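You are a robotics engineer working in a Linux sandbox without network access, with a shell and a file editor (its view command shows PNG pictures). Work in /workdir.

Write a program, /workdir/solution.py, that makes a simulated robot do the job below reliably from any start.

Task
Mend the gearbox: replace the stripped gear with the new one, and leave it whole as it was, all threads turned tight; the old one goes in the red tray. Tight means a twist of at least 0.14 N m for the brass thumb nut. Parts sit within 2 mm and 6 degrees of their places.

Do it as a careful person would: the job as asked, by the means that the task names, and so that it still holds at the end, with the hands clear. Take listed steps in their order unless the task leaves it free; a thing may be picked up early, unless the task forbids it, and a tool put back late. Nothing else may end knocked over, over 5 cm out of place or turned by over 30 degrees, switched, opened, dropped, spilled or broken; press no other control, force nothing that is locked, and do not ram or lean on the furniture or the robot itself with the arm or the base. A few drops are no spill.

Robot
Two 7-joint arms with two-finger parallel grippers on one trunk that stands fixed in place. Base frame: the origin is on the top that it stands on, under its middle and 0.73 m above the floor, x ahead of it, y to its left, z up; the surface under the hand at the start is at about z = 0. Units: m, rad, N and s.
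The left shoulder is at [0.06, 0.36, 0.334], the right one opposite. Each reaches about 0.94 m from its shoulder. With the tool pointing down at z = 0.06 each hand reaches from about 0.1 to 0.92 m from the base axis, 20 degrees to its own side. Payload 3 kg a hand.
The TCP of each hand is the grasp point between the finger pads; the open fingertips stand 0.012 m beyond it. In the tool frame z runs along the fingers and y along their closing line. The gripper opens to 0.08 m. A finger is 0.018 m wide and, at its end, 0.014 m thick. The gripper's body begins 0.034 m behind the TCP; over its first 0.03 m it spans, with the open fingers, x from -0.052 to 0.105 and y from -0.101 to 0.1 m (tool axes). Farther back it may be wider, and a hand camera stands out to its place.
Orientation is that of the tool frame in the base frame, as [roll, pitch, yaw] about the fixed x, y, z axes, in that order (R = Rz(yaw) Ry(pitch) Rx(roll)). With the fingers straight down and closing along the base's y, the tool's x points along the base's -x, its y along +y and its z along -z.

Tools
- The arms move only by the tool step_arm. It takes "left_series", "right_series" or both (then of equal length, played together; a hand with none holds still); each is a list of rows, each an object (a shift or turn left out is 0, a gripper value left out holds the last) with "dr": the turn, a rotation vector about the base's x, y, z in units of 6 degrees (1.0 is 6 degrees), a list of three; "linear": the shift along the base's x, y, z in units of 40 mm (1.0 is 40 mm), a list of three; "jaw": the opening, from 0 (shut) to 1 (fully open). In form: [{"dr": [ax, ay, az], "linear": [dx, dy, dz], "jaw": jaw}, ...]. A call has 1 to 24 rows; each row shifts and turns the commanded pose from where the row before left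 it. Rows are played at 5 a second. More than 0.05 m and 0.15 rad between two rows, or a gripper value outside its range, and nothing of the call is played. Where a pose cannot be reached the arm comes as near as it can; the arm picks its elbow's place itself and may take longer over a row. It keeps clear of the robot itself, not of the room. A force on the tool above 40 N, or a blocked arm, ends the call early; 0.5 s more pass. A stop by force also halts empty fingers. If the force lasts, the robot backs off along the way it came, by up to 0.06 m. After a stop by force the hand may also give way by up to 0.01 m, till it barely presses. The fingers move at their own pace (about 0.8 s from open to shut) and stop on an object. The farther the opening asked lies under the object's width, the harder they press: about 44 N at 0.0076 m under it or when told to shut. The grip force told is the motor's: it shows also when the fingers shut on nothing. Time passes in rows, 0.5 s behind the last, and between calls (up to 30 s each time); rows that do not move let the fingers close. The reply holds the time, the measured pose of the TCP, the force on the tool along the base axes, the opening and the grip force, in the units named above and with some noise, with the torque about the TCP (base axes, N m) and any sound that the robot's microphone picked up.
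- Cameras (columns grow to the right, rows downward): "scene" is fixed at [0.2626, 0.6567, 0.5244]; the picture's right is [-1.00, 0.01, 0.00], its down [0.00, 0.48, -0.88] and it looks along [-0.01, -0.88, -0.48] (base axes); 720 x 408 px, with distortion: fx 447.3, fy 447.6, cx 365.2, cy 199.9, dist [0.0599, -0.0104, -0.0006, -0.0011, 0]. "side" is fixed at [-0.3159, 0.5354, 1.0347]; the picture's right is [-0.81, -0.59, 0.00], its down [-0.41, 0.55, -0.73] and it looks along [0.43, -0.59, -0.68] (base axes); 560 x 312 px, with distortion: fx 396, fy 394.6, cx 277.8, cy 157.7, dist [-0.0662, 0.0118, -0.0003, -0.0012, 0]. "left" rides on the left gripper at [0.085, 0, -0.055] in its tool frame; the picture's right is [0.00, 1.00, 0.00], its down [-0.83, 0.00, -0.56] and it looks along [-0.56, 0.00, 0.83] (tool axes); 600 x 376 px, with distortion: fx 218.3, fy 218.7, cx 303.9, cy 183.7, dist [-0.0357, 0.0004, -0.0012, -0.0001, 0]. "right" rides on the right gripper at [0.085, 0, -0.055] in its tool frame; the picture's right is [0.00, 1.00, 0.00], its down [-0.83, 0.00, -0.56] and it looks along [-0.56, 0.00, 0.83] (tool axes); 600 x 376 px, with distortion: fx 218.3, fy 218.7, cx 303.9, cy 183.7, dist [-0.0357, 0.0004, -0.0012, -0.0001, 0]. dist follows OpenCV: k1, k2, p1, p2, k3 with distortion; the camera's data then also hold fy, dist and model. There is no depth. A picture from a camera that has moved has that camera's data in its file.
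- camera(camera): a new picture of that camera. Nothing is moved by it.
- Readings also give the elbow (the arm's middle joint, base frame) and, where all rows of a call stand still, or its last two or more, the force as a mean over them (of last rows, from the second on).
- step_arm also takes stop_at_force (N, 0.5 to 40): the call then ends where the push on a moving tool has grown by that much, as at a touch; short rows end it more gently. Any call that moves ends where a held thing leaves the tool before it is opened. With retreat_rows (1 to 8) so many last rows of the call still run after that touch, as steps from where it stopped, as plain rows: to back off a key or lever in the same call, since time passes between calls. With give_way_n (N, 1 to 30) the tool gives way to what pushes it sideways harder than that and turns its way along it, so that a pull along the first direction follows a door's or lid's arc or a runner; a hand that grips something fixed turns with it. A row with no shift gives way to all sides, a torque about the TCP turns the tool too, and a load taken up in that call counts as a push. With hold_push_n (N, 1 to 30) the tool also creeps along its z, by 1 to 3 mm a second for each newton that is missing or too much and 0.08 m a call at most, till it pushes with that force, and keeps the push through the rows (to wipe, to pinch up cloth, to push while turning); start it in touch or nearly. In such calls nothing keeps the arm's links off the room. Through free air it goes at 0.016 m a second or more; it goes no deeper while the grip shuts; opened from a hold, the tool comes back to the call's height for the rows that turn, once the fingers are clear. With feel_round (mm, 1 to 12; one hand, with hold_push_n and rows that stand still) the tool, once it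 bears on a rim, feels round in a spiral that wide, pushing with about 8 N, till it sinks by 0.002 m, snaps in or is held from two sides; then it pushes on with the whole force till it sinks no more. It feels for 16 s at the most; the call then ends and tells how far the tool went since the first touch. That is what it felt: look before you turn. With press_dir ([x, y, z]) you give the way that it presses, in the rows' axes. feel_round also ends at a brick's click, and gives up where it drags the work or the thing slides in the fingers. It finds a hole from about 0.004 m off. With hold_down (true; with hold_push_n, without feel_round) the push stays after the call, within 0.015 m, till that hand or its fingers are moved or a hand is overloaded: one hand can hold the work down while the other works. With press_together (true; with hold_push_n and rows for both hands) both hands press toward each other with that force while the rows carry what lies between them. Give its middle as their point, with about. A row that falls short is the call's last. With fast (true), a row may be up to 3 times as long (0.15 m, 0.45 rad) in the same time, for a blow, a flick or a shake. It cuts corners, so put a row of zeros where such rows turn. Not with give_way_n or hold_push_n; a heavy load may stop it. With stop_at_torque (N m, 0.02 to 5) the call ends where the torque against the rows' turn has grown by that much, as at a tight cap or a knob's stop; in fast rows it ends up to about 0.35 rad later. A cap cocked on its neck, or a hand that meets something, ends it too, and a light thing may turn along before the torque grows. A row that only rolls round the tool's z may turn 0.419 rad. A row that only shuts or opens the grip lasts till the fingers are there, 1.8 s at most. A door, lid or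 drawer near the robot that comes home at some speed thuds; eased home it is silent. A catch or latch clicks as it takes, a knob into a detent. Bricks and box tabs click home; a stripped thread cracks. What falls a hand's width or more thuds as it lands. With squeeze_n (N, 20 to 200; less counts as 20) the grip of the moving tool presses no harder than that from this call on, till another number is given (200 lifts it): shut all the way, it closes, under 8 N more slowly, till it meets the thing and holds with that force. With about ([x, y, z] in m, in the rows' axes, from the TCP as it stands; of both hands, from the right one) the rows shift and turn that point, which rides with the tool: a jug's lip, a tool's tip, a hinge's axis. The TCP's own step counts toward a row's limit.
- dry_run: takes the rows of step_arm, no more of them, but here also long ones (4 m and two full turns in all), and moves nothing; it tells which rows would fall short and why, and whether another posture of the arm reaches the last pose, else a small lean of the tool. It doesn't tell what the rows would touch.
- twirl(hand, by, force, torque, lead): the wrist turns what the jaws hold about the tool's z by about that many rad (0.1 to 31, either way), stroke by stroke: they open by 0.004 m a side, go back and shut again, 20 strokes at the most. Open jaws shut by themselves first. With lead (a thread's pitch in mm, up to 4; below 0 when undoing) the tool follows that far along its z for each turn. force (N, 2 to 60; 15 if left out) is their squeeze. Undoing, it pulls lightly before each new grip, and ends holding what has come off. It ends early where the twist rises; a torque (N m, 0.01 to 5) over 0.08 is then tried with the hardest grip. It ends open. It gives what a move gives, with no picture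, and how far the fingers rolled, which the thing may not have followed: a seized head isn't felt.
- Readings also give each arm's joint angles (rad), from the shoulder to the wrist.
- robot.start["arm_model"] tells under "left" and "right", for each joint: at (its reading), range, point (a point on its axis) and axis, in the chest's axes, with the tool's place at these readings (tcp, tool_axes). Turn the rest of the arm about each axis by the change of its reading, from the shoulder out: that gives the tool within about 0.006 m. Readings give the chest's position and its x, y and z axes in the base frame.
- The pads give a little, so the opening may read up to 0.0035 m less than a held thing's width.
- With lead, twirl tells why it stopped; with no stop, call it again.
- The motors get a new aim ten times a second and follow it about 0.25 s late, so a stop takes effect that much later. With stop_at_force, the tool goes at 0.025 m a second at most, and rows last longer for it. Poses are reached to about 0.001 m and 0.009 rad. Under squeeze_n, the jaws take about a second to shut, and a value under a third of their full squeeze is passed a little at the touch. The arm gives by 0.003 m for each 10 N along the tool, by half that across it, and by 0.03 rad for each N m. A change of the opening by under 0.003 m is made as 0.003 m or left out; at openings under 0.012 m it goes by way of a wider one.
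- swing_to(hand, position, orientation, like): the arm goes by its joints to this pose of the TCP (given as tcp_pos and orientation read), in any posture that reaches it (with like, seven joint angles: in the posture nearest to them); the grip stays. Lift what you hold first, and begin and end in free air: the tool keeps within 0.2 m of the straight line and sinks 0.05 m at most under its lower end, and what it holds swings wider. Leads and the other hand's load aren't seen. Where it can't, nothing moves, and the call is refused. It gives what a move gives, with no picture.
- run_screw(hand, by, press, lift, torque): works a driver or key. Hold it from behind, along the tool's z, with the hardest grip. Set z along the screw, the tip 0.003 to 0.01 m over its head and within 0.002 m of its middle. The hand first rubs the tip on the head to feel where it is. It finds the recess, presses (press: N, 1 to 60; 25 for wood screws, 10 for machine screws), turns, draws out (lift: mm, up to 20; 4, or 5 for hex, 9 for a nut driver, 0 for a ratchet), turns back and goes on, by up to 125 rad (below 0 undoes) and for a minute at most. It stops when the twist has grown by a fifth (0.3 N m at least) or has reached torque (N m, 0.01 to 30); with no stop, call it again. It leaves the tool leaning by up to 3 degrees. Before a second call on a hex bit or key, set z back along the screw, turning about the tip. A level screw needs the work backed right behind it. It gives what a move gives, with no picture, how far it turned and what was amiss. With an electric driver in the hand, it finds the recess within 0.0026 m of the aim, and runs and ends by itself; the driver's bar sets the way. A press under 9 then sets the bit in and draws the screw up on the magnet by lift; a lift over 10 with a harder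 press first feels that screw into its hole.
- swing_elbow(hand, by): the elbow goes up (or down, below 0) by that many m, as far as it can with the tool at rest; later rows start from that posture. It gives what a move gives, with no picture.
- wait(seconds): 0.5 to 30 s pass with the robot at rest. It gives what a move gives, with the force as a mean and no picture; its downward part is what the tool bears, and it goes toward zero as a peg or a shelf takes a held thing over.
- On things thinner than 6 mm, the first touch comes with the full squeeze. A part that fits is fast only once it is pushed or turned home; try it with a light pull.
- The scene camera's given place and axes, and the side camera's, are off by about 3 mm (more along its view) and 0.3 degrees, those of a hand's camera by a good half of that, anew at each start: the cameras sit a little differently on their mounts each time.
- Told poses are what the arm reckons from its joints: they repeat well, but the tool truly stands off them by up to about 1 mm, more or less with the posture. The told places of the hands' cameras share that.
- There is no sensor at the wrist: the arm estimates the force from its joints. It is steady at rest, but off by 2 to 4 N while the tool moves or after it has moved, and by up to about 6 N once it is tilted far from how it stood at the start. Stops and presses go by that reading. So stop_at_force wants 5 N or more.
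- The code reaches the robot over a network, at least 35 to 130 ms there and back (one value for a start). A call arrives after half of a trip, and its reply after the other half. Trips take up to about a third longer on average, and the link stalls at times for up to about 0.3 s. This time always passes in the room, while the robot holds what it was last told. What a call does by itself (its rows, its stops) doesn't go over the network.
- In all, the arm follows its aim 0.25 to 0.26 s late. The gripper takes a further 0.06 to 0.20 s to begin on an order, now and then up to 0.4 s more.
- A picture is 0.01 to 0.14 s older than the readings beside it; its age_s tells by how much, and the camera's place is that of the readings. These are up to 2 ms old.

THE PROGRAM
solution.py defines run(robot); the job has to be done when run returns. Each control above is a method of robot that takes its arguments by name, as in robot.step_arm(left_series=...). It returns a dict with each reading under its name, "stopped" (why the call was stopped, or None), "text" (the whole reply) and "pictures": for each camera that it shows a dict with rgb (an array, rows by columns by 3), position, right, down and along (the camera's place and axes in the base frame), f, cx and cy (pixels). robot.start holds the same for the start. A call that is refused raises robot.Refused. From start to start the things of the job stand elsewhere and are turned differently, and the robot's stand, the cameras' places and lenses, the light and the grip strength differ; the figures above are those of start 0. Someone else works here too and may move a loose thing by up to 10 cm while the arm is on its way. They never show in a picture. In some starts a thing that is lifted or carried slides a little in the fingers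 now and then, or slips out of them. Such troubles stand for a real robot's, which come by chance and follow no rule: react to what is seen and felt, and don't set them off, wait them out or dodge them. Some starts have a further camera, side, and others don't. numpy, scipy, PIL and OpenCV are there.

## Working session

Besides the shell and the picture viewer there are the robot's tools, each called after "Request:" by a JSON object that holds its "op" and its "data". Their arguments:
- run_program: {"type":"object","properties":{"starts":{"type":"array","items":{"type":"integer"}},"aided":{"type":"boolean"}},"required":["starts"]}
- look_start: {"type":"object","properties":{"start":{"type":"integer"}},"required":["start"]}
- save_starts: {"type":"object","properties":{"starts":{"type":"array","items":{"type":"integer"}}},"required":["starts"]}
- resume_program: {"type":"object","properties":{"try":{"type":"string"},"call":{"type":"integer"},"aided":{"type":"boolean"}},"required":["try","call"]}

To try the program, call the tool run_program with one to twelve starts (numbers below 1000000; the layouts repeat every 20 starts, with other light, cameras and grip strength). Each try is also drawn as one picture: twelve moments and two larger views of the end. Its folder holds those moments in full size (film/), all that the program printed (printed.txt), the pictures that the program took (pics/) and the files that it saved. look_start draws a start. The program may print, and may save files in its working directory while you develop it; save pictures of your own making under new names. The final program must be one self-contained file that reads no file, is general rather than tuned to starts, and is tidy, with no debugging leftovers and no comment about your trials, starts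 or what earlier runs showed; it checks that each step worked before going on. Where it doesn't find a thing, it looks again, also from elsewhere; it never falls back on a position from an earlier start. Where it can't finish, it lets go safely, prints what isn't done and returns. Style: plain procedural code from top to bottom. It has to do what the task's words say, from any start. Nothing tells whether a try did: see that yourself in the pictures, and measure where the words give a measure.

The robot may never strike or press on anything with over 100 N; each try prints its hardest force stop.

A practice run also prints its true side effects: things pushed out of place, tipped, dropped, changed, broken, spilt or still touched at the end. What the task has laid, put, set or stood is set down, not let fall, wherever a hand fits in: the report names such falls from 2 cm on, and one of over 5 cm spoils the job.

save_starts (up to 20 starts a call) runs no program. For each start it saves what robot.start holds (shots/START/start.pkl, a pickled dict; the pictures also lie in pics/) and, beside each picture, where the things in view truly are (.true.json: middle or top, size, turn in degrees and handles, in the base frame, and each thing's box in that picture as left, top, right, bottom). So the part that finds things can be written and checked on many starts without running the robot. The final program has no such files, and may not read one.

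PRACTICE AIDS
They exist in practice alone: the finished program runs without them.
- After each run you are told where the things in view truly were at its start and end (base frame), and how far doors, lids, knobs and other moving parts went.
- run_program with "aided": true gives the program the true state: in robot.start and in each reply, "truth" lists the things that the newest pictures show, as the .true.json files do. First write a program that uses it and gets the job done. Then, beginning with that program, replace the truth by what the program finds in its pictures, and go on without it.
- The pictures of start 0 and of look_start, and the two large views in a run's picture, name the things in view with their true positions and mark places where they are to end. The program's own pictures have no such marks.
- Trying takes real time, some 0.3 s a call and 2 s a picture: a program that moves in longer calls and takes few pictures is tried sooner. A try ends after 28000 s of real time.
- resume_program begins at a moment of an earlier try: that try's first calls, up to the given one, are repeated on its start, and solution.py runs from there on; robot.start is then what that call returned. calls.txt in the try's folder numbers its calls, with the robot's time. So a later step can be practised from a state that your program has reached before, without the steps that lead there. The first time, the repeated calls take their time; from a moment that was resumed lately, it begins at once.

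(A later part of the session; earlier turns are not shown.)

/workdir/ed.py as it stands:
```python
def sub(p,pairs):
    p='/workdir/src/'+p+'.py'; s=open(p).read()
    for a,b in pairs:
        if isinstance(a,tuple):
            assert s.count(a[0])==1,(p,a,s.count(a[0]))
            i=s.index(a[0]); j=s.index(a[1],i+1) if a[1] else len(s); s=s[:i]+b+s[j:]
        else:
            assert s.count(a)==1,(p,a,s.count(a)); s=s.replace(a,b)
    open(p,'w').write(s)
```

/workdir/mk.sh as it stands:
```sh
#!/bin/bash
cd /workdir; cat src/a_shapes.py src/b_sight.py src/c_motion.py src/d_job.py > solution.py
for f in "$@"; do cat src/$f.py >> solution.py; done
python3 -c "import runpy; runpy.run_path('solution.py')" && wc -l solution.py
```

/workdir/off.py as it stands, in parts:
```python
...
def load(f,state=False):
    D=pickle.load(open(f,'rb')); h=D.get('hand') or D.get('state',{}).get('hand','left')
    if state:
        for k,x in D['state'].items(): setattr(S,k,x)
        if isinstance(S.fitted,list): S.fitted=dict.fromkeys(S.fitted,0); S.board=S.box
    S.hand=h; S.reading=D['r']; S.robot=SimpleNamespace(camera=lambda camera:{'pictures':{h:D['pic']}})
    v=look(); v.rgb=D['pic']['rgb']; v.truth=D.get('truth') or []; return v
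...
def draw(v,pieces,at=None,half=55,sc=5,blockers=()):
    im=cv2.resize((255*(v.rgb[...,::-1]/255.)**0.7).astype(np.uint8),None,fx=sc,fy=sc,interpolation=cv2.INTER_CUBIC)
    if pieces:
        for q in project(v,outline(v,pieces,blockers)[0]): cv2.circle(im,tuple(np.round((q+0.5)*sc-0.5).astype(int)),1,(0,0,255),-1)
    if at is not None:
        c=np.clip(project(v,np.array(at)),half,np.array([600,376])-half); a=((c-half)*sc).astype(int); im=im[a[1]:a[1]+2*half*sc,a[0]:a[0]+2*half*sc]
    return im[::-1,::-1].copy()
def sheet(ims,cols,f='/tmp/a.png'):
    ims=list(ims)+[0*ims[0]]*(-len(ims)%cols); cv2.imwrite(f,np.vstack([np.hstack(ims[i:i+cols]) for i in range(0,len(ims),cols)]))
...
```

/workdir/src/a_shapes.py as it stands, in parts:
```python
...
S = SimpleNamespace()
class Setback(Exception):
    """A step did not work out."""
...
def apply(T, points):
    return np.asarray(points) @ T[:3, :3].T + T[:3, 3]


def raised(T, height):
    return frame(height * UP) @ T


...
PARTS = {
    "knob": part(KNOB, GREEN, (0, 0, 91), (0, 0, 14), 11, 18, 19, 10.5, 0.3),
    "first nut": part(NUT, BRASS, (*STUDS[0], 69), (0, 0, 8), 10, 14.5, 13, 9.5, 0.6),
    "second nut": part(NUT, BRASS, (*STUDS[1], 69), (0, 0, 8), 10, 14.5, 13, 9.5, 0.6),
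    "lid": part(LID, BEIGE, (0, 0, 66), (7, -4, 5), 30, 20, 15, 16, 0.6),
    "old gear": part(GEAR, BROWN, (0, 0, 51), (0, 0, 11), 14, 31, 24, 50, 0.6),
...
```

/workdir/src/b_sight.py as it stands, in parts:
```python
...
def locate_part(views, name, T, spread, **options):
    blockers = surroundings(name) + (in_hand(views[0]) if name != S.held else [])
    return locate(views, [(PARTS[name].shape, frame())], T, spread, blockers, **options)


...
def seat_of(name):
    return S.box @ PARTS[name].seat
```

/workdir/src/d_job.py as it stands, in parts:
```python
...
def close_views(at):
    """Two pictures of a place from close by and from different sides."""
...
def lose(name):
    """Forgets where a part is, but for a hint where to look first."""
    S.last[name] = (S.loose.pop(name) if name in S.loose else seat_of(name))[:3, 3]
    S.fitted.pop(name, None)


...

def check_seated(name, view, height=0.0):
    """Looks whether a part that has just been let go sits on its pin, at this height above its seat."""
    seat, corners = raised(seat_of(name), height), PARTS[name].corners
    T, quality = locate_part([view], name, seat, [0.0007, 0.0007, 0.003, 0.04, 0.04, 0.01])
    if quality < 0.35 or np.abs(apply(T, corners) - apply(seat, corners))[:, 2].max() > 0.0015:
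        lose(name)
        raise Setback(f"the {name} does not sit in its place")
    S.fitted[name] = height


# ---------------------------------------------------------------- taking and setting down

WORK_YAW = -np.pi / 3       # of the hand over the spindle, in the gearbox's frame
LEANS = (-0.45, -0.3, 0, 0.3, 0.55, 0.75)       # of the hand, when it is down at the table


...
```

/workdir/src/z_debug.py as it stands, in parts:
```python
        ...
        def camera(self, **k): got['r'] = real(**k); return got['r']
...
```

```bash
cd /workdir && for d in runs/022_* runs/025_* runs/026_* runs/028_*; do echo $d; grep -A1 "check_seated" $d/printed.txt | grep " fit " | sed 's/  */ /g' | awk '{print}' | cut -c1-160; done | head -120
```

```text
runs/022_start1
 447.0 . fit <252.7 -52.3 50.9 y-0.007 t0.000> -> (<252.8 -52.1 51.0 y-0.007 t0.016> 0.6444) 
 491.6 . fit <252.8 -52.7 65.9 y-0.007 t0.000> -> (<253.0 -52.3 65.7 y-0.017 t0.009> 0.5252) 
 525.7 .. fit <308.4 -40.8 74.9 y-0.008 t0.000> -> (<308.5 -40.7 74.4 y-0.008 t0.012> 0.6854) 
 640.9 . fit <308.4 -40.8 68.9 y-0.008 t0.000> -> (<308.2 -40.9 68.8 y-0.008 t0.018> 0.7324) 
 678.1 .. fit <215.4 -92.2 74.9 y-0.010 t0.000> -> (<215.4 -92.1 75.0 y-0.010 t0.009> 0.7127) 
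 765.7 . fit <215.4 -92.2 68.9 y-0.010 t0.000> -> (<214.7 -91.7 68.9 y-0.010 t0.013> 0.7606) 
 805.9 . fit <251.4 -52.2 90.9 y-0.018 t0.000> -> (<251.1 -52.7 91.0 y-0.018 t0.049> 0.6747) 
runs/022_start13
 436.5 . fit <252.1 -52.1 50.4 y-0.006 t0.000> -> (<252.2 -52.0 50.4 y-0.006 t0.009> 0.7162) 
 486.9 . fit <252.4 -52.1 65.4 y-0.007 t0.000> -> (<252.2 -52.0 65.5 y-0.019 t0.005> 0.6712) 
 523.6 .. fit <307.5 -40.3 74.4 y-0.009 t0.000> -> (<307.7 -40.1 74.2 y-0.009 t0.016> 0.6752) 
 642.3 . fit <307.5 -40.3 68.4 y-0.009 t0.000> -> (<307.2 -40.4 68.5 y-0.009 t0.009> 0.662) 
 674.9 .. fit <214.6 -91.6 74.4 y-0.009 t0.000> -> (<214.6 -91.6 74.8 y-0.009 t0.008> 0.8028) 
 772.8 . fit <214.6 -91.6 68.4 y-0.009 t0.000> -> (<214.5 -91.6 69.7 y-0.009 t0.012> 0.7606) 
 814.5 . fit <250.8 -51.9 90.4 y-0.018 t0.000> -> (<250.6 -52.3 89.9 y-0.018 t0.045> 0.8615) 
runs/022_start2
 399.4 . fit <253.4 -103.2 51.2 y-0.004 t0.000> -> (<253.4 -103.1 51.6 y-0.004 t0.008> 0.7402) 
 447.6 . fit <253.3 -103.4 66.2 y-0.005 t0.000> -> (<252.8 -104.1 66.4 y-0.011 t0.004> 0.6726) 
 486.2 .. fit <309.3 -91.6 75.2 y-0.002 t0.000> -> (<309.4 -91.7 75.3 y-0.001 t0.008> 0.7111) 
 580.3 . fit <309.3 -91.6 69.2 y-0.002 t0.000> -> (<309.2 -91.8 68.9 y-0.002 t0.006> 0.7746) 
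 613.1 .. fit <216.8 -143.9 75.2 y-0.001 t0.000> -> (<216.7 -143.9 75.4 y-0.001 t0.004> 0.7143) 
 709.2 . fit <216.8 -143.9 69.2 y-0.001 t0.000> -> (<216.8 -144.0 69.3 y-0.001 t0.006> 0.7746) 
 748.3 . fit <253.0 -104.4 91.2 y-0.008 t0.000> -> (<253.2 -104.8 90.2 y-0.008 t0.035> 0.9458) 
runs/022_start6
 408.0 . fit <251.4 46.8 50.6 y-0.007 t0.000> -> (<251.3 46.9 51.1 y-0.007 t0.017> 0.9046) 
 447.6 . fit <251.6 46.8 65.6 y-0.007 t0.000> -> (<251.5 46.6 65.8 y-0.004 t0.004> 0.6508) 
 489.6 .. fit <307.5 58.9 74.6 y-0.004 t0.000> -> (<307.7 59.0 74.3 y-0.004 t0.011> 0.7492) 
 626.8 . fit <307.5 58.9 68.6 y-0.004 t0.000> -> (<307.4 58.6 70.2 y-0.004 t0.018> 0.6056) 
 748.1 .. fit <305.6 57.1 74.6 y-0.023 t0.000> -> (<305.8 57.2 74.2 y-0.023 t0.009> 0.6429) 
 840.8 . fit <305.6 57.1 68.6 y-0.023 t0.000> -> (<305.3 57.1 68.7 y-0.023 t0.014> 0.7441) 
 874.7 .. fit <212.1 7.1 74.6 y-0.022 t0.000> -> (<212.2 7.1 74.8 y-0.022 t0.008> 0.7978) 
1010.6 . fit <212.1 7.1 68.6 y-0.022 t0.000> -> (<211.8 7.2 68.8 y-0.022 t0.019> 0.8) 
1049.1 . fit <248.3 46.0 90.6 y-0.028 t0.000> -> (<248.2 46.0 90.0 y-0.028 t0.051> 0.7656) 
runs/025_start11
 412.9 . fit <253.4 -51.6 50.7 y0.001 t0.000> -> (<253.3 -51.5 50.5 y0.001 t0.011> 0.7816) 
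 458.5 . fit <253.7 -51.7 65.7 y0.001 t0.000> -> (<254.2 -51.6 66.1 y-0.012 t0.005> 0.6644) 
 488.1 .. fit <310.0 -38.9 74.7 y0.006 t0.000> -> (<310.2 -38.8 74.8 y0.006 t0.007> 0.7077) 
 569.6 . fit <310.0 -38.9 68.7 y0.006 t0.000> -> (<310.1 -38.8 69.1 y0.006 t0.007> 0.6536) 
 613.0 .. fit <218.0 -90.8 74.7 y-0.004 t0.000> -> (<218.1 -90.7 74.2 y-0.004 t0.005> 0.6881) 
 696.7 . fit <218.0 -90.8 68.7 y-0.004 t0.000> -> (<218.2 -90.5 68.0 y-0.004 t0.010> 0.7606) 
 741.9 . fit <253.2 -50.3 90.7 y-0.005 t0.000> -> (<253.0 -50.7 90.4 y-0.005 t0.057> 0.9692) 
runs/025_start18
 425.8 . fit <255.0 -54.8 50.1 y0.005 t0.000> -> (<255.1 -54.7 50.1 y0.005 t0.003> 0.7903) 
 469.7 . fit <255.3 -54.9 65.1 y0.005 t0.000> -> (<256.0 -55.2 65.1 y0.008 t0.002> 0.7751) 
 506.7 .. fit <310.9 -43.0 74.1 y0.003 t0.000> -> (<311.0 -42.9 74.1 y0.003 t0.008> 0.6504) 
 589.6 . fit <310.9 -43.0 68.1 y0.003 t0.000> -> (<310.9 -43.0 68.3 y0.003 t0.007> 0.6528) 
 629.9 .. fit <218.8 -95.8 74.1 y0.003 t0.000> -> (<219.0 -95.7 74.0 y0.002 t0.006> 0.781) 
 714.3 . fit <218.8 -95.8 68.1 y0.003 t0.000> -> (<218.9 -95.5 68.3 y0.003 t0.013> 0.6594) 
 755.8 . fit <255.0 -55.9 90.1 y0.001 t0.000> -> (<254.9 -56.1 89.9 y0.001 t0.044> 0.9231) 
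runs/025_start3
 416.8 . fit <251.9 -52.5 51.0 y-0.005 t0.000> -> (<251.7 -52.5 50.9 y-0.005 t0.011> 0.7565) 
 454.1 . fit <252.2 -53.0 66.0 y-0.006 t0.000> -> (<252.0 -53.3 66.2 y-0.007 t0.003> 0.6522) 
 500.6 .. fit <308.0 -41.4 75.0 y-0.005 t0.000> -> (<307.7 -41.0 75.2 y-0.005 t0.008> 0.6082) 
 582.6 . fit <308.0 -41.4 69.0 y-0.005 t0.000> -> (<308.0 -41.1 68.3 y-0.005 t0.012> 0.5343) 
 619.0 .. fit <214.7 -92.6 75.0 y-0.010 t0.000> -> (<214.8 -92.4 74.9 y-0.010 t0.008> 0.7443) 
 707.0 . fit <214.7 -92.6 69.0 y-0.010 t0.000> -> (<214.7 -92.6 68.2 y-0.010 t0.003> 0.7324) 
runs/025_start4
 403.2 . fit <254.0 -51.8 50.8 y0.003 t0.000> -> (<254.0 -51.7 51.2 y0.003 t0.007> 0.8313) 
 453.8 . fit <254.0 -51.9 65.8 y0.003 t0.000> -> (<254.1 -51.6 66.0 y-0.012 t0.004> 0.6876) 
 485.7 .. fit <309.8 -39.6 74.8 y0.005 t0.000> -> (<309.8 -39.5 75.5 y0.005 t0.005> 0.5278) 
 568.7 . fit <309.8 -39.6 68.8 y0.005 t0.000> -> (<309.9 -39.5 68.1 y0.005 t0.011> 0.5634) 
 601.2 .. fit <217.8 -91.2 74.8 y-0.004 t0.000> -> (<218.0 -91.2 74.5 y-0.004 t0.008> 0.7641) 
 688.3 . fit <217.8 -91.2 68.8 y-0.004 t0.000> -> (<218.0 -90.9 67.9 y-0.004 t0.011> 0.7324) 
runs/025_start5
 422.1 . fit <251.6 -53.7 51.1 y0.001 t0.000> -> (<251.6 -53.5 51.1 y0.001 t0.010> 0.7729) 
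 466.3 . fit <251.5 -53.5 66.1 y-0.001 t0.000> -> (<251.5 -53.9 66.8 y0.005 t0.006> 0.6592) 
 501.3 .. fit <307.5 -41.8 75.1 y0.002 t0.000> -> (<307.6 -41.7 75.2 y0.002 t0.008> 0.7176) 
 586.0 . fit <307.5 -41.8 69.1 y0.002 t0.000> -> (<307.6 -42.0 68.9 y0.002 t0.001> 0.7183) 
 649.7 .. fit <215.0 -93.5 75.1 y-0.008 t0.000> -> (<215.2 -93.4 74.9 y-0.008 t0.006> 0.8261) 
 739.2 . fit <215.0 -93.5 69.1 y-0.008 t0.000> -> (<214.7 -93.7 68.8 y-0.008 t0.012> 0.7831) 
 833.0 . fit <250.5 -54.7 91.1 y-0.006 t0.000> -> (<250.5 -54.9 90.5 y-0.006 t0.046> 0.9231) 
runs/025_start7
 400.4 . fit <251.5 -53.6 51.1 y-0.001 t0.000> -> (<251.4 -53.5 50.9 y-0.001 t0.011> 0.5637) 
 436.8 . fit <251.5 -53.8 66.1 y-0.003 t0.000> -> (<251.1 -53.7 65.8 y-0.004 t0.007> 0.539) 
 465.4 .. fit <307.0 -42.1 75.1 y-0.006 t0.000> -> (<307.2 -42.2 75.3 y-0.006 t0.004> 0.5794) 
 546.1 . fit <307.0 -42.1 69.1 y-0.006 t0.000> -> (<307.1 -42.1 68.7 y-0.006 t0.008> 0.7412) 
 575.6 .. fit <213.4 -93.7 75.1 y-0.006 t0.000> -> (<213.6 -93.8 75.1 y-0.006 t0.010> 0.7415) 
 656.0 . fit <213.4 -93.7 69.1 y-0.006 t0.000> -> (<213.4 -93.8 68.3 y-0.006 t0.005> 0.8146) 
 693.5 . fit <249.2 -53.8 91.1 y-0.013 t0.000> -> (<249.0 -54.0 90.9 y-0.013 t0.039> 0.8049) 
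runs/025_start8
 403.7 . fit <252.9 -52.1 51.3 y0.003 t0.000> -> (<253.0 -52.0 51.0 y0.003 t0.005> 0.7868) 
 454.2 . fit <252.9 -52.2 66.3 y0.003 t0.000> -> (<252.9 -51.7 66.0 y-0.010 t0.007> 0.7064) 
 484.4 .. fit <309.3 -40.0 75.3 y0.007 t0.000> -> (<309.3 -39.5 75.4 y0.007 t0.007> 0.5201) 
 565.2 . fit <309.3 -40.0 69.3 y0.007 t0.000> -> (<309.5 -39.9 69.6 y0.007 t0.017> 0.5903) 
 626.2 .. fit <217.3 -91.8 75.3 y-0.002 t0.000> -> (<217.4 -91.7 74.8 y-0.002 t0.007> 0.6837) 
 707.2 . fit <217.3 -91.8 69.3 y-0.002 t0.000> -> (<217.3 -91.7 68.2 y-0.002 t0.004> 0.7302) 
 743.3 . fit <252.6 -51.4 91.3 y-0.000 t0.000> -> (<252.5 -51.7 90.9 y-0.001 t0.054> 0.9697) 
runs/025_start9
 407.7 . fit <254.9 -54.5 51.0 y0.007 t0.000> -> (<254.9 -54.4 51.2 y0.007 t0.008> 0.7776) 
 445.4 . fit <255.0 -54.6 66.0 y0.007 t0.000> -> (<255.1 -55.1 66.3 y0.007 t0.002> 0.6948) 
 483.0 .. fit <311.1 -41.9 75.0 y0.012 t0.000> -> (<311.1 -41.6 74.8 y0.012 t0.014> 0.5458) 
 569.4 . fit <311.1 -41.9 69.0 y0.012 t0.000> -> (<311.3 -41.6 69.4 y0.012 t0.012> 0.5928) 
 671.6 .. fit <219.9 -94.9 75.0 y0.007 t0.000> -> (<220.0 -94.7 75.0 y0.007 t0.008> 0.7606) 
 753.4 . fit <219.9 -94.9 69.0 y0.007 t0.000> -> (<220.1 -94.6 69.0 y0.007 t0.014> 0.6761) 
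 801.2 . fit <255.7 -55.4 91.0 y0.008 t0.000> -> (<255.7 -55.5 90.2 y0.008 t0.042> 0.9372) 
runs/026_start4
 917.4 . fit <253.5 -50.9 90.8 y-0.002 t0.000> -> (<253.3 -51.2 90.9 y-0.002 t0.053> 0.9692) 
runs/028_start3
 898.4 . fit <250.2 -53.0 91.0 y-0.014 t0.000> -> (<250.7 -53.0 89.9 y-0.014 t0.058> 0.8769) 
 944.4 . fit <250.1 -53.6 91.0 y-0.016 t0.000> -> (<250.3 -53.7 90.4 y-0.016 t0.044> 0.9231) 
```

```bash
cd /workdir && cp -r src bak/src_028 && python3 - <<'E'
exec(open('/workdir/ed.py').read())
sub('d_job',[(('def check_seated(name, view, height=0.0):','# ---------------------------------------------------------------- taking and setting down'),
'''def check_seated(name, view, height=0.0):
    """Looks whether a part that has just been let go sits on its pin, at this height above its seat."""
    seat, corners = raised(seat_of(name), height), PARTS[name].corners
    for again in (False, True):
        views = close_views(seat[:3, 3]) if again else [view]
        T, quality = locate_part(views, name, seat, [0.0007, 0.0007, 0.003, 0.04, 0.04, 0.01])
        miss = np.abs(apply(T, corners) - apply(seat, corners))[:, 2].max()
        if quality > 0.35 and miss < (0.0022 if name == "knob" else 0.0015):
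            S.fitted[name] = height
            return
    lose(name)
    raise Setback(f"the {name} does not sit in its place")


''')])
E
./mk.sh z_debug
```

```text
1620 solution.py
```

Request:
{"op": "run_program", "data": {"starts": [0,10,12,14,15,16,17,19], "aided": true}}

```text
start 0: the program ran to its end; ended at 800 s after 531 calls; force stops 0; side effects: none; picture: runs/029_start0/film.png
truly, at the start (base frame, m): gear middle [0.239, -0.315, 0.025], turned 171.0 degrees; gearbox lid middle [0.263, -0.114, 0.076], turned -90.0 degrees; brass thumb nut middle [0.309, -0.091, 0.076], turned -90.0 degrees; brass thumb nut middle [0.217, -0.143, 0.076], turned -90.0 degrees; swing knob middle [0.253, -0.103, 0.104], turned -90.0 degrees; scrap top [0.263, 0.152, 0.013], turned -90.0 degrees; gearbox leaflet middle [0.476, -0.083, 0.133], turned -90.0 degrees; yellow t-shirt middle [0.479, -0.503, 0.035], its own corners (two of the hem, then the upper outer ends) [[0.56, -0.507, 0.002], [0.484, -0.526, 0.001], [0.463, -0.405, 0.001], [0.54, -0.576, 0.003]], the middle of its top edge [0.388, -0.45, 0.002], 17% lying open; motor on its stand middle [0.26, -0.049, 0.061], turned -90.0 degrees
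truly, at the end (base frame, m): gear middle [0.252, -0.102, 0.067], turned -129.0 degrees; gearbox lid middle [0.262, -0.113, 0.076], turned -91.0 degrees; brass thumb nut middle [0.308, -0.09, 0.076], turned 173.0 degrees; brass thumb nut middle [0.216, -0.142, 0.076], turned 159.0 degrees; swing knob middle [0.252, -0.102, 0.104], turned -90.0 degrees; stripped gear middle [0.265, 0.149, 0.029], turned 35.0 degrees; scrap top [0.263, 0.152, 0.013], turned -90.0 degrees
108.7 y-1.000 t0.012v> lag 6.7 F [-2.8, 6.4, 18.3] M 0.27 w 19.4 44.5 heard: snap
 795.5  look 61 <251.9 -101.0 143.6 y-0.999 t0.015v> w 38.4  lid[262, -113, 76] y-91.0 t0 knob[252, -102, 104] y-90.0 t0
 795.5  check_seated knob #61
 795.5 .   fit <251.7 -101.6 90.8 y-0.009 t0.000> -> (<251.5 -102.0 90.6 y-0.009 t0.045> 0.853) 
The gearbox is mended, and the old gear is in the red tray.
 795.5  ===== <lambda>
 795.5  ===== w
 795.5  rest
 798.1 . swing True [1.014, 0.009, 0.162, 2.379, 0.002, 0.738, 0.176] -> [0.71, -0.459, 0.002, 2.543, 0.009, 1.056, 0.71]
 800.1 . swing True [0.71, -0.459, 0.002, 2.543, 0.009, 1.056, 0.71] -> [-0.066, -0.335, 0.051, 1.84, 0.019, 1.639, -0.019]

start 10: the program ran to its end; ended at 822 s after 548 calls; force stops 0; side effects: none; picture: runs/029_start10/film.png
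truly, at the start (base frame, m): gear middle [0.262, -0.225, 0.025], turned 142.0 degrees; gearbox lid middle [0.263, -0.064, 0.076], turned -90.0 degrees; brass thumb nut middle [0.309, -0.041, 0.076], turned -90.0 degrees; brass thumb nut middle [0.217, -0.093, 0.076], turned -90.0 degrees; swing knob middle [0.253, -0.053, 0.104], turned -90.0 degrees; scrap top [0.263, 0.202, 0.013], turned -90.0 degrees; yellow t-shirt middle [0.479, -0.453, 0.035], its own corners (two of the hem, then the upper outer ends) [[0.56, -0.458, 0.002], [0.484, -0.476, 0.001], [0.463, -0.355, 0.001], [0.54, -0.526, 0.003]], the middle of its top edge [0.387, -0.4, 0.002], 17% lying open; gearbox leaflet middle [0.494, -0.054, 0.133], turned -95.0 degrees; blue shorts middle [0.502, 0.333, 0.033], its own corners (two of the hem, then the upper outer ends) [[0.554, 0.324, 0.001], [0.549, 0.441, 0.001], [0.441, 0.455, 0.003], [0.414, 0.306, 0.003]], the middle of its top edge [0.486, 0.411, 0.001], 18% lying open
truly, at the end (base frame, m): gear middle [0.252, -0.055, 0.067], turned -163.0 degrees; gearbox lid middle [0.262, -0.066, 0.076], turned -90.0 degrees; brass thumb nut middle [0.308, -0.043, 0.076], turned 134.0 degrees; brass thumb nut middle [0.216, -0.094, 0.076], turned 155.0 degrees; swing knob middle [0.252, -0.055, 0.104], turned -36.0 degrees; stripped gear middle [0.262, 0.199, 0.029], turned 37.0 degrees; scrap top [0.263, 0.201, 0.013], turned -90.0 degrees
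3 108.3 y-0.145 t0.001v> lag 7.8 F [-4.8, 10.6, 23.9] M 0.22 w 19.9 43.0 heard: snap
 817.2  look 62 <251.4 -53.9 142.9 y-0.146 t0.003v> w 37.8  lid[262, -66, 76] y-90.0 t0 knob[252, -55, 104] y-36.0 t0
 817.2  check_seated knob #62
 817.2 .   fit <251.9 -54.8 90.3 y-0.010 t0.000> -> (<252.0 -54.7 90.1 y-0.010 t0.034> 0.7538) 
The gearbox is mended, and the old gear is in the red tray.
 817.2  ===== <lambda>
 817.2  ===== w
 817.2  rest
 819.8 . swing True [1.049, -0.103, 0.091, 2.513, 0.012, 0.73, 0.986] -> [0.693, -0.457, 0.017, 2.541, 0.014, 1.061, 0.7]
 821.8 . swing True [0.693, -0.457, 0.017, 2.541, 0.014, 1.061, 0.7] -> [-0.068, -0.333, 0.052, 1.838, 0.021, 1.639, -0.014]

start 12: the program ran to its end; ended at 725 s after 496 calls; force stops 0; side effects: none; picture: runs/029_start12/film.png
truly, at the start (base frame, m): gear middle [0.26, -0.207, 0.025], turned -97.0 degrees; gearbox lid middle [0.263, 0.036, 0.076], turned -90.0 degrees; brass thumb nut middle [0.309, 0.059, 0.076], turned -90.0 degrees; brass thumb nut middle [0.217, 0.007, 0.076], turned -90.0 degrees; swing knob middle [0.253, 0.047, 0.104], turned -90.0 degrees; scrap top [0.263, 0.302, 0.013], turned -90.0 degrees; gearbox leaflet middle [0.509, 0.014, 0.133], turned -95.0 degrees; blue shorts middle [0.502, 0.433, 0.033], its own corners (two of the hem, then the upper outer ends) [[0.554, 0.424, 0.001], [0.549, 0.541, 0.001], [0.441, 0.555, 0.003], [0.414, 0.406, 0.003]], the middle of its top edge [0.486, 0.511, 0.001], 18% lying open; yellow t-shirt middle [0.479, -0.353, 0.035], its own corners (two of the hem, then the upper outer ends) [[0.56, -0.358, 0.002], [0.484, -0.376, 0.001], [0.463, -0.255, 0.001], [0.54, -0.426, 0.003]], the middle of its top edge [0.387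, -0.3, 0.002], 17% lying open; motor on its stand middle [0.26, 0.101, 0.061], turned -90.0 degrees; repair board middle [0.263, 0.042, 0.005], turned -90.0 degrees; red tray middle [0.263, 0.302, 0.02], turned -90.0 degrees
truly, at the end (base frame, m): gear middle [0.252, 0.047, 0.067], turned -40.0 degrees; gearbox lid middle [0.262, 0.036, 0.076], turned -90.0 degrees; brass thumb nut middle [0.308, 0.059, 0.076], turned -90.0 degrees; brass thumb nut middle [0.216, 0.007, 0.076], turned 164.0 degrees; swing knob middle [0.252, 0.047, 0.104], turned -90.0 degrees; stripped gear middle [0.261, 0.309, 0.029], turned 28.0 degrees; scrap top [0.263, 0.302, 0.013], turned -90.0 degrees
 109.0 y-1.035 t0.013v> lag 7.9 F [-0.9, 6.8, 20.7] M -0.11 w 19.8 41.5 heard: snap
 719.7  look 55 <252.4 48.4 144.1 y-1.035 t0.013v> w 37.8  lid[262, 36, 76] y-90.0 t0 knob[252, 47, 104] y-90.0 t0
 719.7  check_seated knob #55
 719.7 .   fit <251.6 47.6 91.0 y-0.009 t0.000> -> (<251.5 47.5 90.3 y-0.009 t0.055> 0.9846) 
The gearbox is mended, and the old gear is in the red tray.
 719.7  ===== <lambda>
 719.7  ===== w
 719.7  rest
 722.6 . swing True [0.829, -0.387, 0.209, 2.791, 0.099, 0.728, -0.086] -> [0.674, -0.457, 0.037, 2.539, 0.021, 1.061, 0.693]
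 724.7 . swing True [0.674, -0.457, 0.037, 2.539, 0.021, 1.061, 0.693] -> [-0.068, -0.332, 0.054, 1.836, 0.017, 1.641, -0.017]

start 14: the program ran to its end; ended at 737 s after 492 calls; force stops 0; side effects: none; picture: runs/029_start14/film.png
truly, at the start (base frame, m): gear middle [0.193, -0.184, 0.025], turned -115.0 degrees; gearbox lid middle [0.263, -0.014, 0.076], turned -90.0 degrees; brass thumb nut middle [0.309, 0.009, 0.076], turned -90.0 degrees; brass thumb nut middle [0.217, -0.043, 0.076], turned -90.0 degrees; swing knob middle [0.253, -0.003, 0.104], turned -90.0 degrees; scrap top [0.263, 0.252, 0.013], turned -90.0 degrees; gearbox leaflet middle [0.502, -0.063, 0.133], turned -84.0 degrees; yellow t-shirt middle [0.479, -0.403, 0.035], its own corners (two of the hem, then the upper outer ends) [[0.56, -0.407, 0.002], [0.484, -0.426, 0.001], [0.463, -0.305, 0.001], [0.54, -0.476, 0.003]], the middle of its top edge [0.388, -0.35, 0.002], 17% lying open; motor on its stand middle [0.26, 0.051, 0.061], turned -90.0 degrees; blue shorts middle [0.502, 0.383, 0.033], its own corners (two of the hem, then the upper outer ends) [[0.554, 0.374, 0.001], [0.549, 0.491, 0.001], [0.441, 0.506, 0.003], [0.414, 0.356, 0.003]], the middle of its top edge [0.485, 0.461, 0.001], 18% lying open; red tray middle [0.263, 0.252, 0.02], turned -90.0 degrees
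truly, at the end (base frame, m): gear middle [0.254, -0.002, 0.067], turned -54.0 degrees; gearbox lid middle [0.264, -0.013, 0.076], turned -90.0 degrees; brass thumb nut middle [0.31, 0.01, 0.076], turned -110.0 degrees; brass thumb nut middle [0.218, -0.042, 0.076], turned 159.0 degrees; swing knob middle [0.254, -0.002, 0.104], turned -90.0 degrees; stripped gear middle [0.266, 0.245, 0.029], turned 36.0 degrees; scrap top [0.264, 0.253, 0.013], turned -90.0 degrees
-1.9 108.6 y-0.994 t0.000v> lag 4.3 F [-2.3, 1.4, 9.9] M 0.03 w 19.8 39.7 heard: snap
 732.0  look 55 <253.2 -1.8 143.5 y-0.992 t0.000v> w 37.8  lid[264, -13, 76] y-90.0 t0 knob[254, -2, 104] y-90.0 t0
 732.0  check_seated knob #55
 732.0 .   fit <254.4 -1.7 90.7 y-0.001 t0.000> -> (<254.2 -2.2 90.2 y-0.001 t0.054> 0.8462) 
The gearbox is mended, and the old gear is in the red tray.
 732.0  ===== <lambda>
 732.0  ===== w
 732.0  rest
 734.7 . swing True [0.944, -0.236, 0.143, 2.653, 0.049, 0.721, 0.054] -> [0.679, -0.457, 0.033, 2.543, 0.016, 1.058, 0.702]
 736.9 . swing True [0.679, -0.457, 0.033, 2.543, 0.016, 1.058, 0.702] -> [-0.07, -0.335, 0.056, 1.84, 0.017, 1.637, -0.016]

start 15: the program ran to its end; ended at 800 s after 509 calls; force stops 0; side effects: none; picture: runs/029_start15/film.png
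truly, at the start (base frame, m): gear middle [0.332, -0.188, 0.025], turned -168.0 degrees; gearbox lid middle [0.263, 0.036, 0.076], turned -90.0 degrees; brass thumb nut middle [0.309, 0.059, 0.076], turned -90.0 degrees; brass thumb nut middle [0.217, 0.007, 0.076], turned -90.0 degrees; swing knob middle [0.253, 0.047, 0.104], turned -90.0 degrees; scrap top [0.263, 0.302, 0.013], turned -90.0 degrees; gearbox leaflet middle [0.508, 0.005, 0.133], turned -93.0 degrees; blue shorts middle [0.502, 0.433, 0.033], its own corners (two of the hem, then the upper outer ends) [[0.554, 0.424, 0.001], [0.549, 0.541, 0.001], [0.441, 0.556, 0.003], [0.414, 0.406, 0.003]], the middle of its top edge [0.485, 0.511, 0.001], 18% lying open; red tray middle [0.263, 0.302, 0.02], turned -90.0 degrees; yellow t-shirt middle [0.479, -0.353, 0.035], its own corners (two of the hem, then the upper outer ends) [[0.56, -0.357, 0.002], [0.484, -0.376, 0.001], [0.463, -0.255, 0.001], [0.54, -0.426, 0.003]], the middle of its top edge [0.388, -0.3, 0.002], 17% lying open; motor on its stand middle [0.26, 0.101, 0.061], turned -90.0 degrees; repair board middle [0.263, 0.042, 0.005], turned -90.0 degrees
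truly, at the end (base frame, m): gear middle [0.25, 0.047, 0.067], turned -128.0 degrees; gearbox lid middle [0.26, 0.036, 0.076], turned -91.0 degrees; brass thumb nut middle [0.306, 0.059, 0.076], turned -176.0 degrees; brass thumb nut middle [0.214, 0.008, 0.076], turned 162.0 degrees; swing knob middle [0.25, 0.048, 0.104], turned -91.0 degrees; stripped gear middle [0.262, 0.307, 0.029], turned 41.0 degrees; scrap top [0.262, 0.302, 0.013], turned -90.0 degrees
 19.5 42.7
 792.2 .. sink -> 0.0005054 
 792.2 . work_in -> True 
 792.2  press_knob
 795.2  look 56 <249.4 49.1 143.8 y-0.980 t0.015v> w 38.5  lid[260, 36, 76] y-91.0 t0 knob[250, 48, 104] y-91.0 t0
 795.2  check_seated knob #56
 795.2 .   fit <249.9 47.5 91.0 y-0.012 t0.000> -> (<249.7 47.4 90.7 y-0.012 t0.044> 0.8308) 
The gearbox is mended, and the old gear is in the red tray.
 795.2  ===== <lambda>
 795.2  ===== w
 795.2  rest
 798.1 . swing True [0.833, -0.398, 0.209, 2.803, 0.129, 0.717, -0.051] -> [0.672, -0.459, 0.038, 2.541, 0.021, 1.059, 0.702]
 800.3 . swing True [0.672, -0.459, 0.038, 2.541, 0.021, 1.059, 0.702] -> [-0.075, -0.335, 0.058, 1.84, 0.021, 1.637, -0.016]

start 16: the program ran to its end; ended at 755 s after 511 calls; force stops 0; side effects: none; picture: runs/029_start16/film.png
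truly, at the start (base frame, m): gear middle [0.238, -0.242, 0.025], turned 99.0 degrees; gearbox lid middle [0.263, -0.064, 0.076], turned -90.0 degrees; brass thumb nut middle [0.309, -0.041, 0.076], turned -90.0 degrees; brass thumb nut middle [0.217, -0.093, 0.076], turned -90.0 degrees; swing knob middle [0.253, -0.053, 0.104], turned -90.0 degrees; scrap top [0.263, 0.202, 0.013], turned -90.0 degrees; gearbox leaflet middle [0.518, -0.095, 0.133], turned -92.0 degrees; yellow t-shirt middle [0.479, -0.453, 0.035], its own corners (two of the hem, then the upper outer ends) [[0.56, -0.457, 0.002], [0.484, -0.476, 0.001], [0.463, -0.355, 0.001], [0.54, -0.526, 0.003]], the middle of its top edge [0.388, -0.4, 0.002], 17% lying open; blue shorts middle [0.502, 0.333, 0.033], its own corners (two of the hem, then the upper outer ends) [[0.554, 0.324, 0.001], [0.549, 0.441, 0.001], [0.441, 0.456, 0.003], [0.414, 0.306, 0.003]], the middle of its top edge [0.485, 0.411, 0.001], 18% lying open; motor on its stand middle [0.26, 0.001, 0.061], turned -90.0 degrees; red tray middle [0.263, 0.202, 0.02], turned -90.0 degrees; repair board middle [0.263, -0.058, 0.005], turned -90.0 degrees
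truly, at the end (base frame, m): gear middle [0.255, -0.052, 0.067], turned 157.0 degrees; gearbox lid middle [0.265, -0.063, 0.076], turned -91.0 degrees; brass thumb nut middle [0.311, -0.04, 0.076], turned -106.0 degrees; brass thumb nut middle [0.219, -0.092, 0.076], turned -21.0 degrees; swing knob middle [0.255, -0.052, 0.104], turned -91.0 degrees; stripped gear middle [0.262, 0.198, 0.029], turned 36.0 degrees; scrap top [0.265, 0.203, 0.013], turned -90.0 degrees
 109.3 y-0.999 t0.004v> lag 6.2 F [-7.8, 6.3, 17.0] M 0.18 w 19.4 42.4 heard: snap
 750.2  look 55 <255.2 -51.6 144.2 y-0.997 t0.004v> w 38.3  lid[265, -63, 76] y-91.0 t0 knob[255, -52, 104] y-91.0 t0
 750.2  check_seated knob #55
 750.2 .   fit <256.0 -52.2 90.7 y0.001 t0.000> -> (<256.0 -52.6 90.5 y0.001 t0.052> 0.8923) 
The gearbox is mended, and the old gear is in the red tray.
 750.2  ===== <lambda>
 750.2  ===== w
 750.2  rest
 752.9 . swing True [0.747, -0.113, 0.382, 2.515, 0.07, 0.728, 0.079] -> [0.689, -0.457, 0.023, 2.541, 0.014, 1.059, 0.705]
 755.0 . swing True [0.689, -0.457, 0.023, 2.541, 0.014, 1.059, 0.705] -> [-0.066, -0.332, 0.052, 1.834, 0.016, 1.641, -0.016]

start 17: the program ran to its end; ended at 842 s after 535 calls; force stops 0; side effects: none; picture: runs/029_start17/film.png
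truly, at the start (base frame, m): gear middle [0.337, -0.3, 0.025], turned 95.0 degrees; gearbox lid middle [0.263, -0.064, 0.076], turned -90.0 degrees; brass thumb nut middle [0.309, -0.041, 0.076], turned -90.0 degrees; brass thumb nut middle [0.217, -0.093, 0.076], turned -90.0 degrees; swing knob middle [0.253, -0.053, 0.104], turned -90.0 degrees; scrap top [0.263, 0.202, 0.013], turned -90.0 degrees; gearbox leaflet middle [0.51, -0.105, 0.133], turned -89.0 degrees; yellow t-shirt middle [0.479, -0.453, 0.035], its own corners (two of the hem, then the upper outer ends) [[0.56, -0.458, 0.002], [0.484, -0.476, 0.001], [0.463, -0.355, 0.001], [0.54, -0.526, 0.003]], the middle of its top edge [0.387, -0.4, 0.002], 17% lying open; blue shorts middle [0.502, 0.333, 0.033], its own corners (two of the hem, then the upper outer ends) [[0.554, 0.324, 0.001], [0.549, 0.441, 0.001], [0.441, 0.455, 0.003], [0.414, 0.306, 0.003]], the middle of its top edge [0.486, 0.411, 0.001], 18% lying open; repair board middle [0.263, -0.058, 0.005], turned -90.0 degrees; motor on its stand middle [0.26, 0.001, 0.061], turned -90.0 degrees
truly, at the end (base frame, m): gear middle [0.254, -0.053, 0.067], turned 50.0 degrees; gearbox lid middle [0.264, -0.065, 0.076], turned -90.0 degrees; brass thumb nut middle [0.31, -0.042, 0.076], turned -112.0 degrees; brass thumb nut middle [0.218, -0.094, 0.076], turned 21.0 degrees; swing knob middle [0.254, -0.054, 0.104], turned -90.0 degrees; scrap top [0.264, 0.202, 0.013], turned -90.0 degrees
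2.8 109.4 y-1.081 t0.023v> lag 5.8 F [-1.3, 5.3, 14.9] M -0.12 w 19.1 41.9 heard: snap
 836.5  look 61 <253.6 -52.9 144.2 y-1.081 t0.024v> w 38.0  lid[264, -65, 76] y-90.0 t0 knob[254, -54, 104] y-90.0 t0
 836.5  check_seated knob #61
 836.5 .   fit <254.3 -53.9 91.1 y0.002 t0.000> -> (<254.1 -54.0 90.7 y0.002 t0.049> 0.8923) 
The gearbox is mended, and the old gear is in the red tray.
 836.5  ===== <lambda>
 836.5  ===== w
 836.5  rest
 839.5 . swing True [1.028, -0.113, 0.105, 2.529, 0.016, 0.7, 0.042] -> [0.681, -0.461, 0.03, 2.543, 0.021, 1.061, 0.702]
 841.5 . swing True [0.681, -0.461, 0.03, 2.543, 0.021, 1.061, 0.702] -> [-0.07, -0.333, 0.054, 1.838, 0.021, 1.641, -0.019]

start 19: the program ran to its end; ended at 807 s after 505 calls; force stops 0; side effects: none; picture: runs/029_start19/film.png
truly, at the start (base frame, m): gear middle [0.24, -0.204, 0.025], turned -109.0 degrees; gearbox lid middle [0.263, -0.064, 0.076], turned -90.0 degrees; brass thumb nut middle [0.309, -0.041, 0.076], turned -90.0 degrees; brass thumb nut middle [0.217, -0.093, 0.076], turned -90.0 degrees; swing knob middle [0.253, -0.053, 0.104], turned -90.0 degrees; scrap top [0.263, 0.202, 0.013], turned -90.0 degrees; gearbox leaflet middle [0.516, -0.056, 0.133], turned -89.0 degrees; yellow t-shirt middle [0.479, -0.453, 0.035], its own corners (two of the hem, then the upper outer ends) [[0.56, -0.458, 0.002], [0.484, -0.476, 0.001], [0.463, -0.355, 0.001], [0.54, -0.526, 0.003]], the middle of its top edge [0.387, -0.4, 0.002], 17% lying open; blue shorts middle [0.502, 0.333, 0.033], its own corners (two of the hem, then the upper outer ends) [[0.554, 0.324, 0.001], [0.549, 0.441, 0.001], [0.441, 0.455, 0.003], [0.414, 0.306, 0.003]], the middle of its top edge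 [0.486, 0.411, 0.001], 18% lying open; motor on its stand middle [0.26, 0.001, 0.061], turned -90.0 degrees; repair board middle [0.263, -0.058, 0.005], turned -90.0 degrees
truly, at the end (base frame, m): gear middle [0.253, -0.055, 0.067], turned -50.0 degrees; gearbox lid middle [0.263, -0.066, 0.076], turned -90.0 degrees; brass thumb nut middle [0.309, -0.042, 0.076], turned 102.0 degrees; brass thumb nut middle [0.217, -0.095, 0.076], turned 160.0 degrees; swing knob middle [0.253, -0.055, 0.104], turned -90.0 degrees; stripped gear middle [0.261, 0.199, 0.029], turned 39.0 degrees; scrap top [0.263, 0.201, 0.013], turned -90.0 degrees
54.5 108.8 y-1.097 t0.006v> lag 6.6 F [-6.9, 6.1, 18.9] M 0.06 w 19.4 41.8 heard: snap
 801.5  look 55 <252.0 -54.2 143.6 y-1.097 t0.006v> w 38.4  lid[263, -66, 76] y-90.0 t0 knob[253, -55, 104] y-90.0 t0
 801.5  check_seated knob #55
 801.5 .   fit <253.1 -55.2 90.9 y0.001 t0.000> -> (<253.1 -55.5 90.3 y0.001 t0.057> 0.8923) 
The gearbox is mended, and the old gear is in the red tray.
 801.5  ===== <lambda>
 801.5  ===== w
 801.5  rest
 804.4 . swing True [1.035, -0.105, 0.099, 2.513, 0.023, 0.728, 0.021] -> [0.712, -0.459, 0.0, 2.543, 0.002, 1.059, 0.712]
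 806.5 . swing True [0.712, -0.459, 0.0, 2.543, 0.002, 1.059, 0.712] -> [-0.07, -0.333, 0.056, 1.836, 0.017, 1.639, -0.019]
```

```bash
cd /workdir && python3 sm.py 029
```

```text
029_start0  | 4 get_bearings new gear: search noswing  | 57 off knob: noswing "pop"  | 377 on new gear: noswing 1.1  | 438 on lid: 1.4 1.3 1.3 1.3 0.0  | 484 on first nut: 0.1 T  | 599 on second nut: (623 askew) [637 the second nut slid in the fingers.] -0.1 T  | 748 on knob: 1.6 "snap"  |
029_start10  | 4 get_bearings new gear: search  | 48 off knob: "pop"  | 186 off second nut: (280 knob gone) search (306 askew)  | 314 off lid: [335 the lid slipped out of the fingers.] search  | 431 on new gear: 0.4  | 485 on lid: 0.5  | 527 on first nut: 0.2 T  | 651 on second nut: 0.1 T  | 781 on knob: 1.4 "snap"  |
029_start12  | 4 get_bearings new gear: search  | 44 off knob: "pop"  | 350 on new gear: -0.5  | 403 on lid: 0.1  | 441 on first nut: -0.3 T  | 563 on second nut: -0.5 T  | 679 on knob: 1.2 "snap"  |
029_start14  | 40 off knob: "pop"  | 347 on new gear: -0.3  | 400 on lid: 2.0 1.8 1.6 1.5 1.5 0.0  | 449 on first nut: -0.3 T  | 569 on second nut: 0.2 T  | 687 on knob: 1.4 "snap"  |
029_start15  | 4 get_bearings new gear: search  | 45 off knob: "pop" (75 askew) (83 askew)  | 397 on new gear: -0.3  | 452 on lid: 1.0 0.9 0.7  | 506 on first nut: 2.0 feel -0.2 T  | 631 on second nut: 2.5 feel -0.1 T  | 761 on knob: 8.0 feel "snap stopped in row " 0.5  |
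029_start16  | 3 get_bearings new gear: search  | 50 off knob: "pop"  | 368 on new gear: -0.2  | 420 on lid: 1.2 1.2 1.2 1.2 -0.2  | 464 on first nut: -0.1 T  | 588 on second nut: -0.1 T  | 703 on knob: 1.2 "snap"  |
029_start17  | 3 get_bearings new gear: search  | 49 off knob: "pop" (77 askew) (79 askew)  | 392 on new gear: -0.5  | 453 on lid: -0.1  | 505 on first nut: 2.5 feel -0.2 T  | 634 on second nut: (651 askew) "thud stopped in row " [657 the second nut slipped out of the fingers.] search -0.4 T  | 798 on knob: 8.0 feel 1.2 "snap"  |
029_start19  | 4 get_bearings new gear: search  | 53 off knob: "pop"  | 392 on new gear: -0.3  | 450 on lid: 0.0  | 489 on first nut: 0.4 T  | 627 on second nut: 0.1 T  | 761 on knob: 1.5 "snap"  |
```

View /workdir/runs/029_start10/film.png

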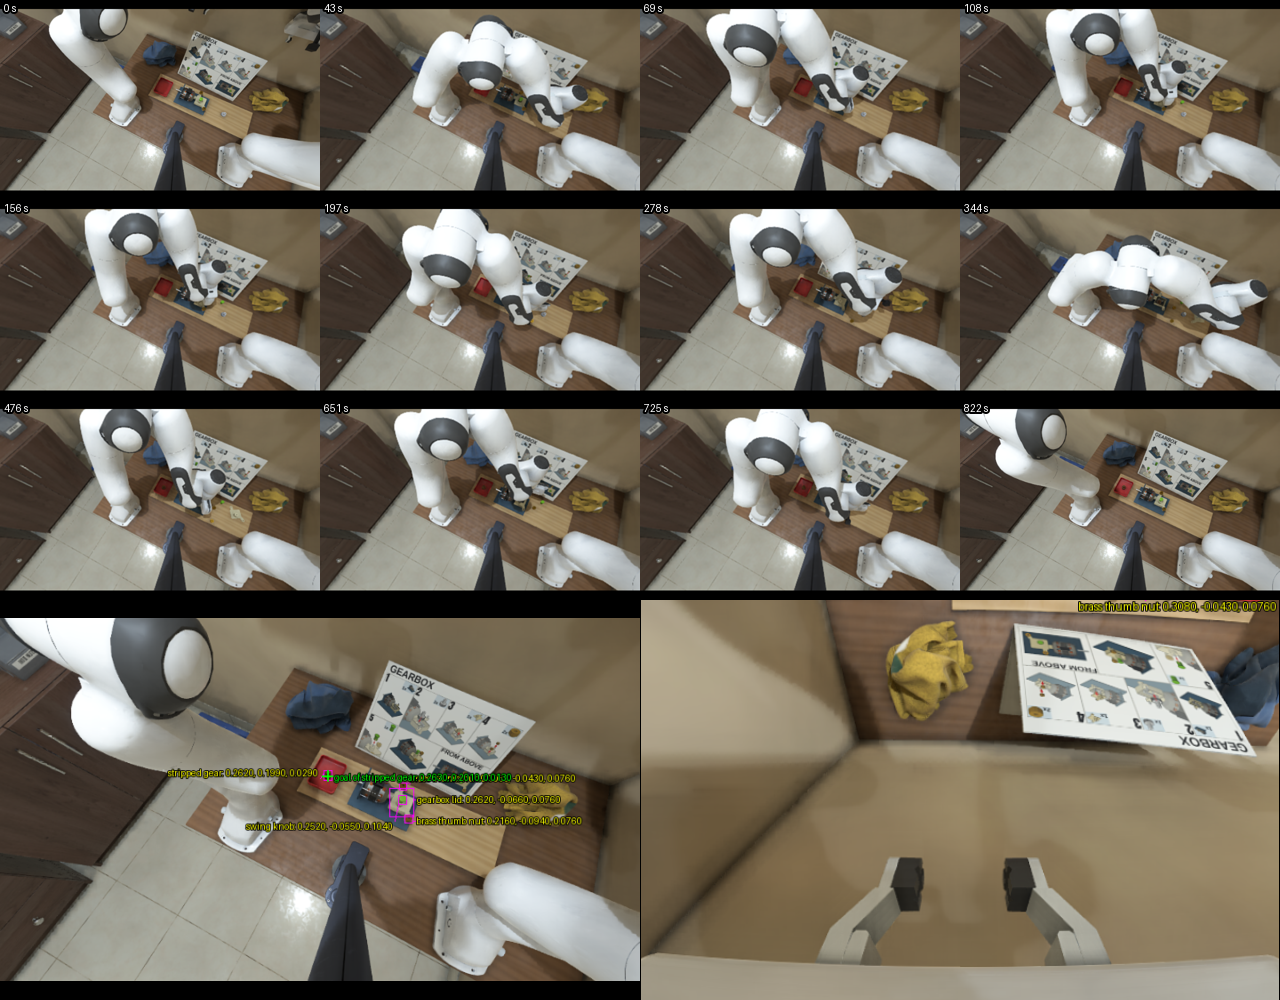

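```bash
cd /workdir && python3 - <<'E'
exec(open('off.py').read())
ims=[]
for run,ns in (('029_start12',None),('029_start10',None)):
    fs=sorted(glob.glob(f'runs/{run}/v*.pkl'))
    c=[]
    for f in fs:
        v=load(f,True)
        for t in v.truth:
            if t['name']=='swing knob' and 'centre' in t:
                d=np.linalg.norm(np.array(t['centre'])-v.camera[:3,3])
                c.append((d,f,t))
    c.sort(key=lambda a:a[0])
    print(c[0][2])
    for d,f,t in c[:8:2]:
        v=load(f,True); ims.append(draw(v,None,t['centre'],half=35,sc=5))
sheet(ims,4)
E
```

```text
{'name': 'swing knob', 'centre': [0.186, -0.087, 0.022], 'size': [0.021, 0.021, 0.025], 'yaw': 176.0, 'tilt': 0, 'foot_top_z': [0.009, 0.034]}
{'name': 'swing knob', 'centre': [0.334, -0.191, 0.022], 'size': [0.021, 0.021, 0.025], 'yaw': -36.0, 'tilt': 0, 'foot_top_z': [0.009, 0.034]}
```

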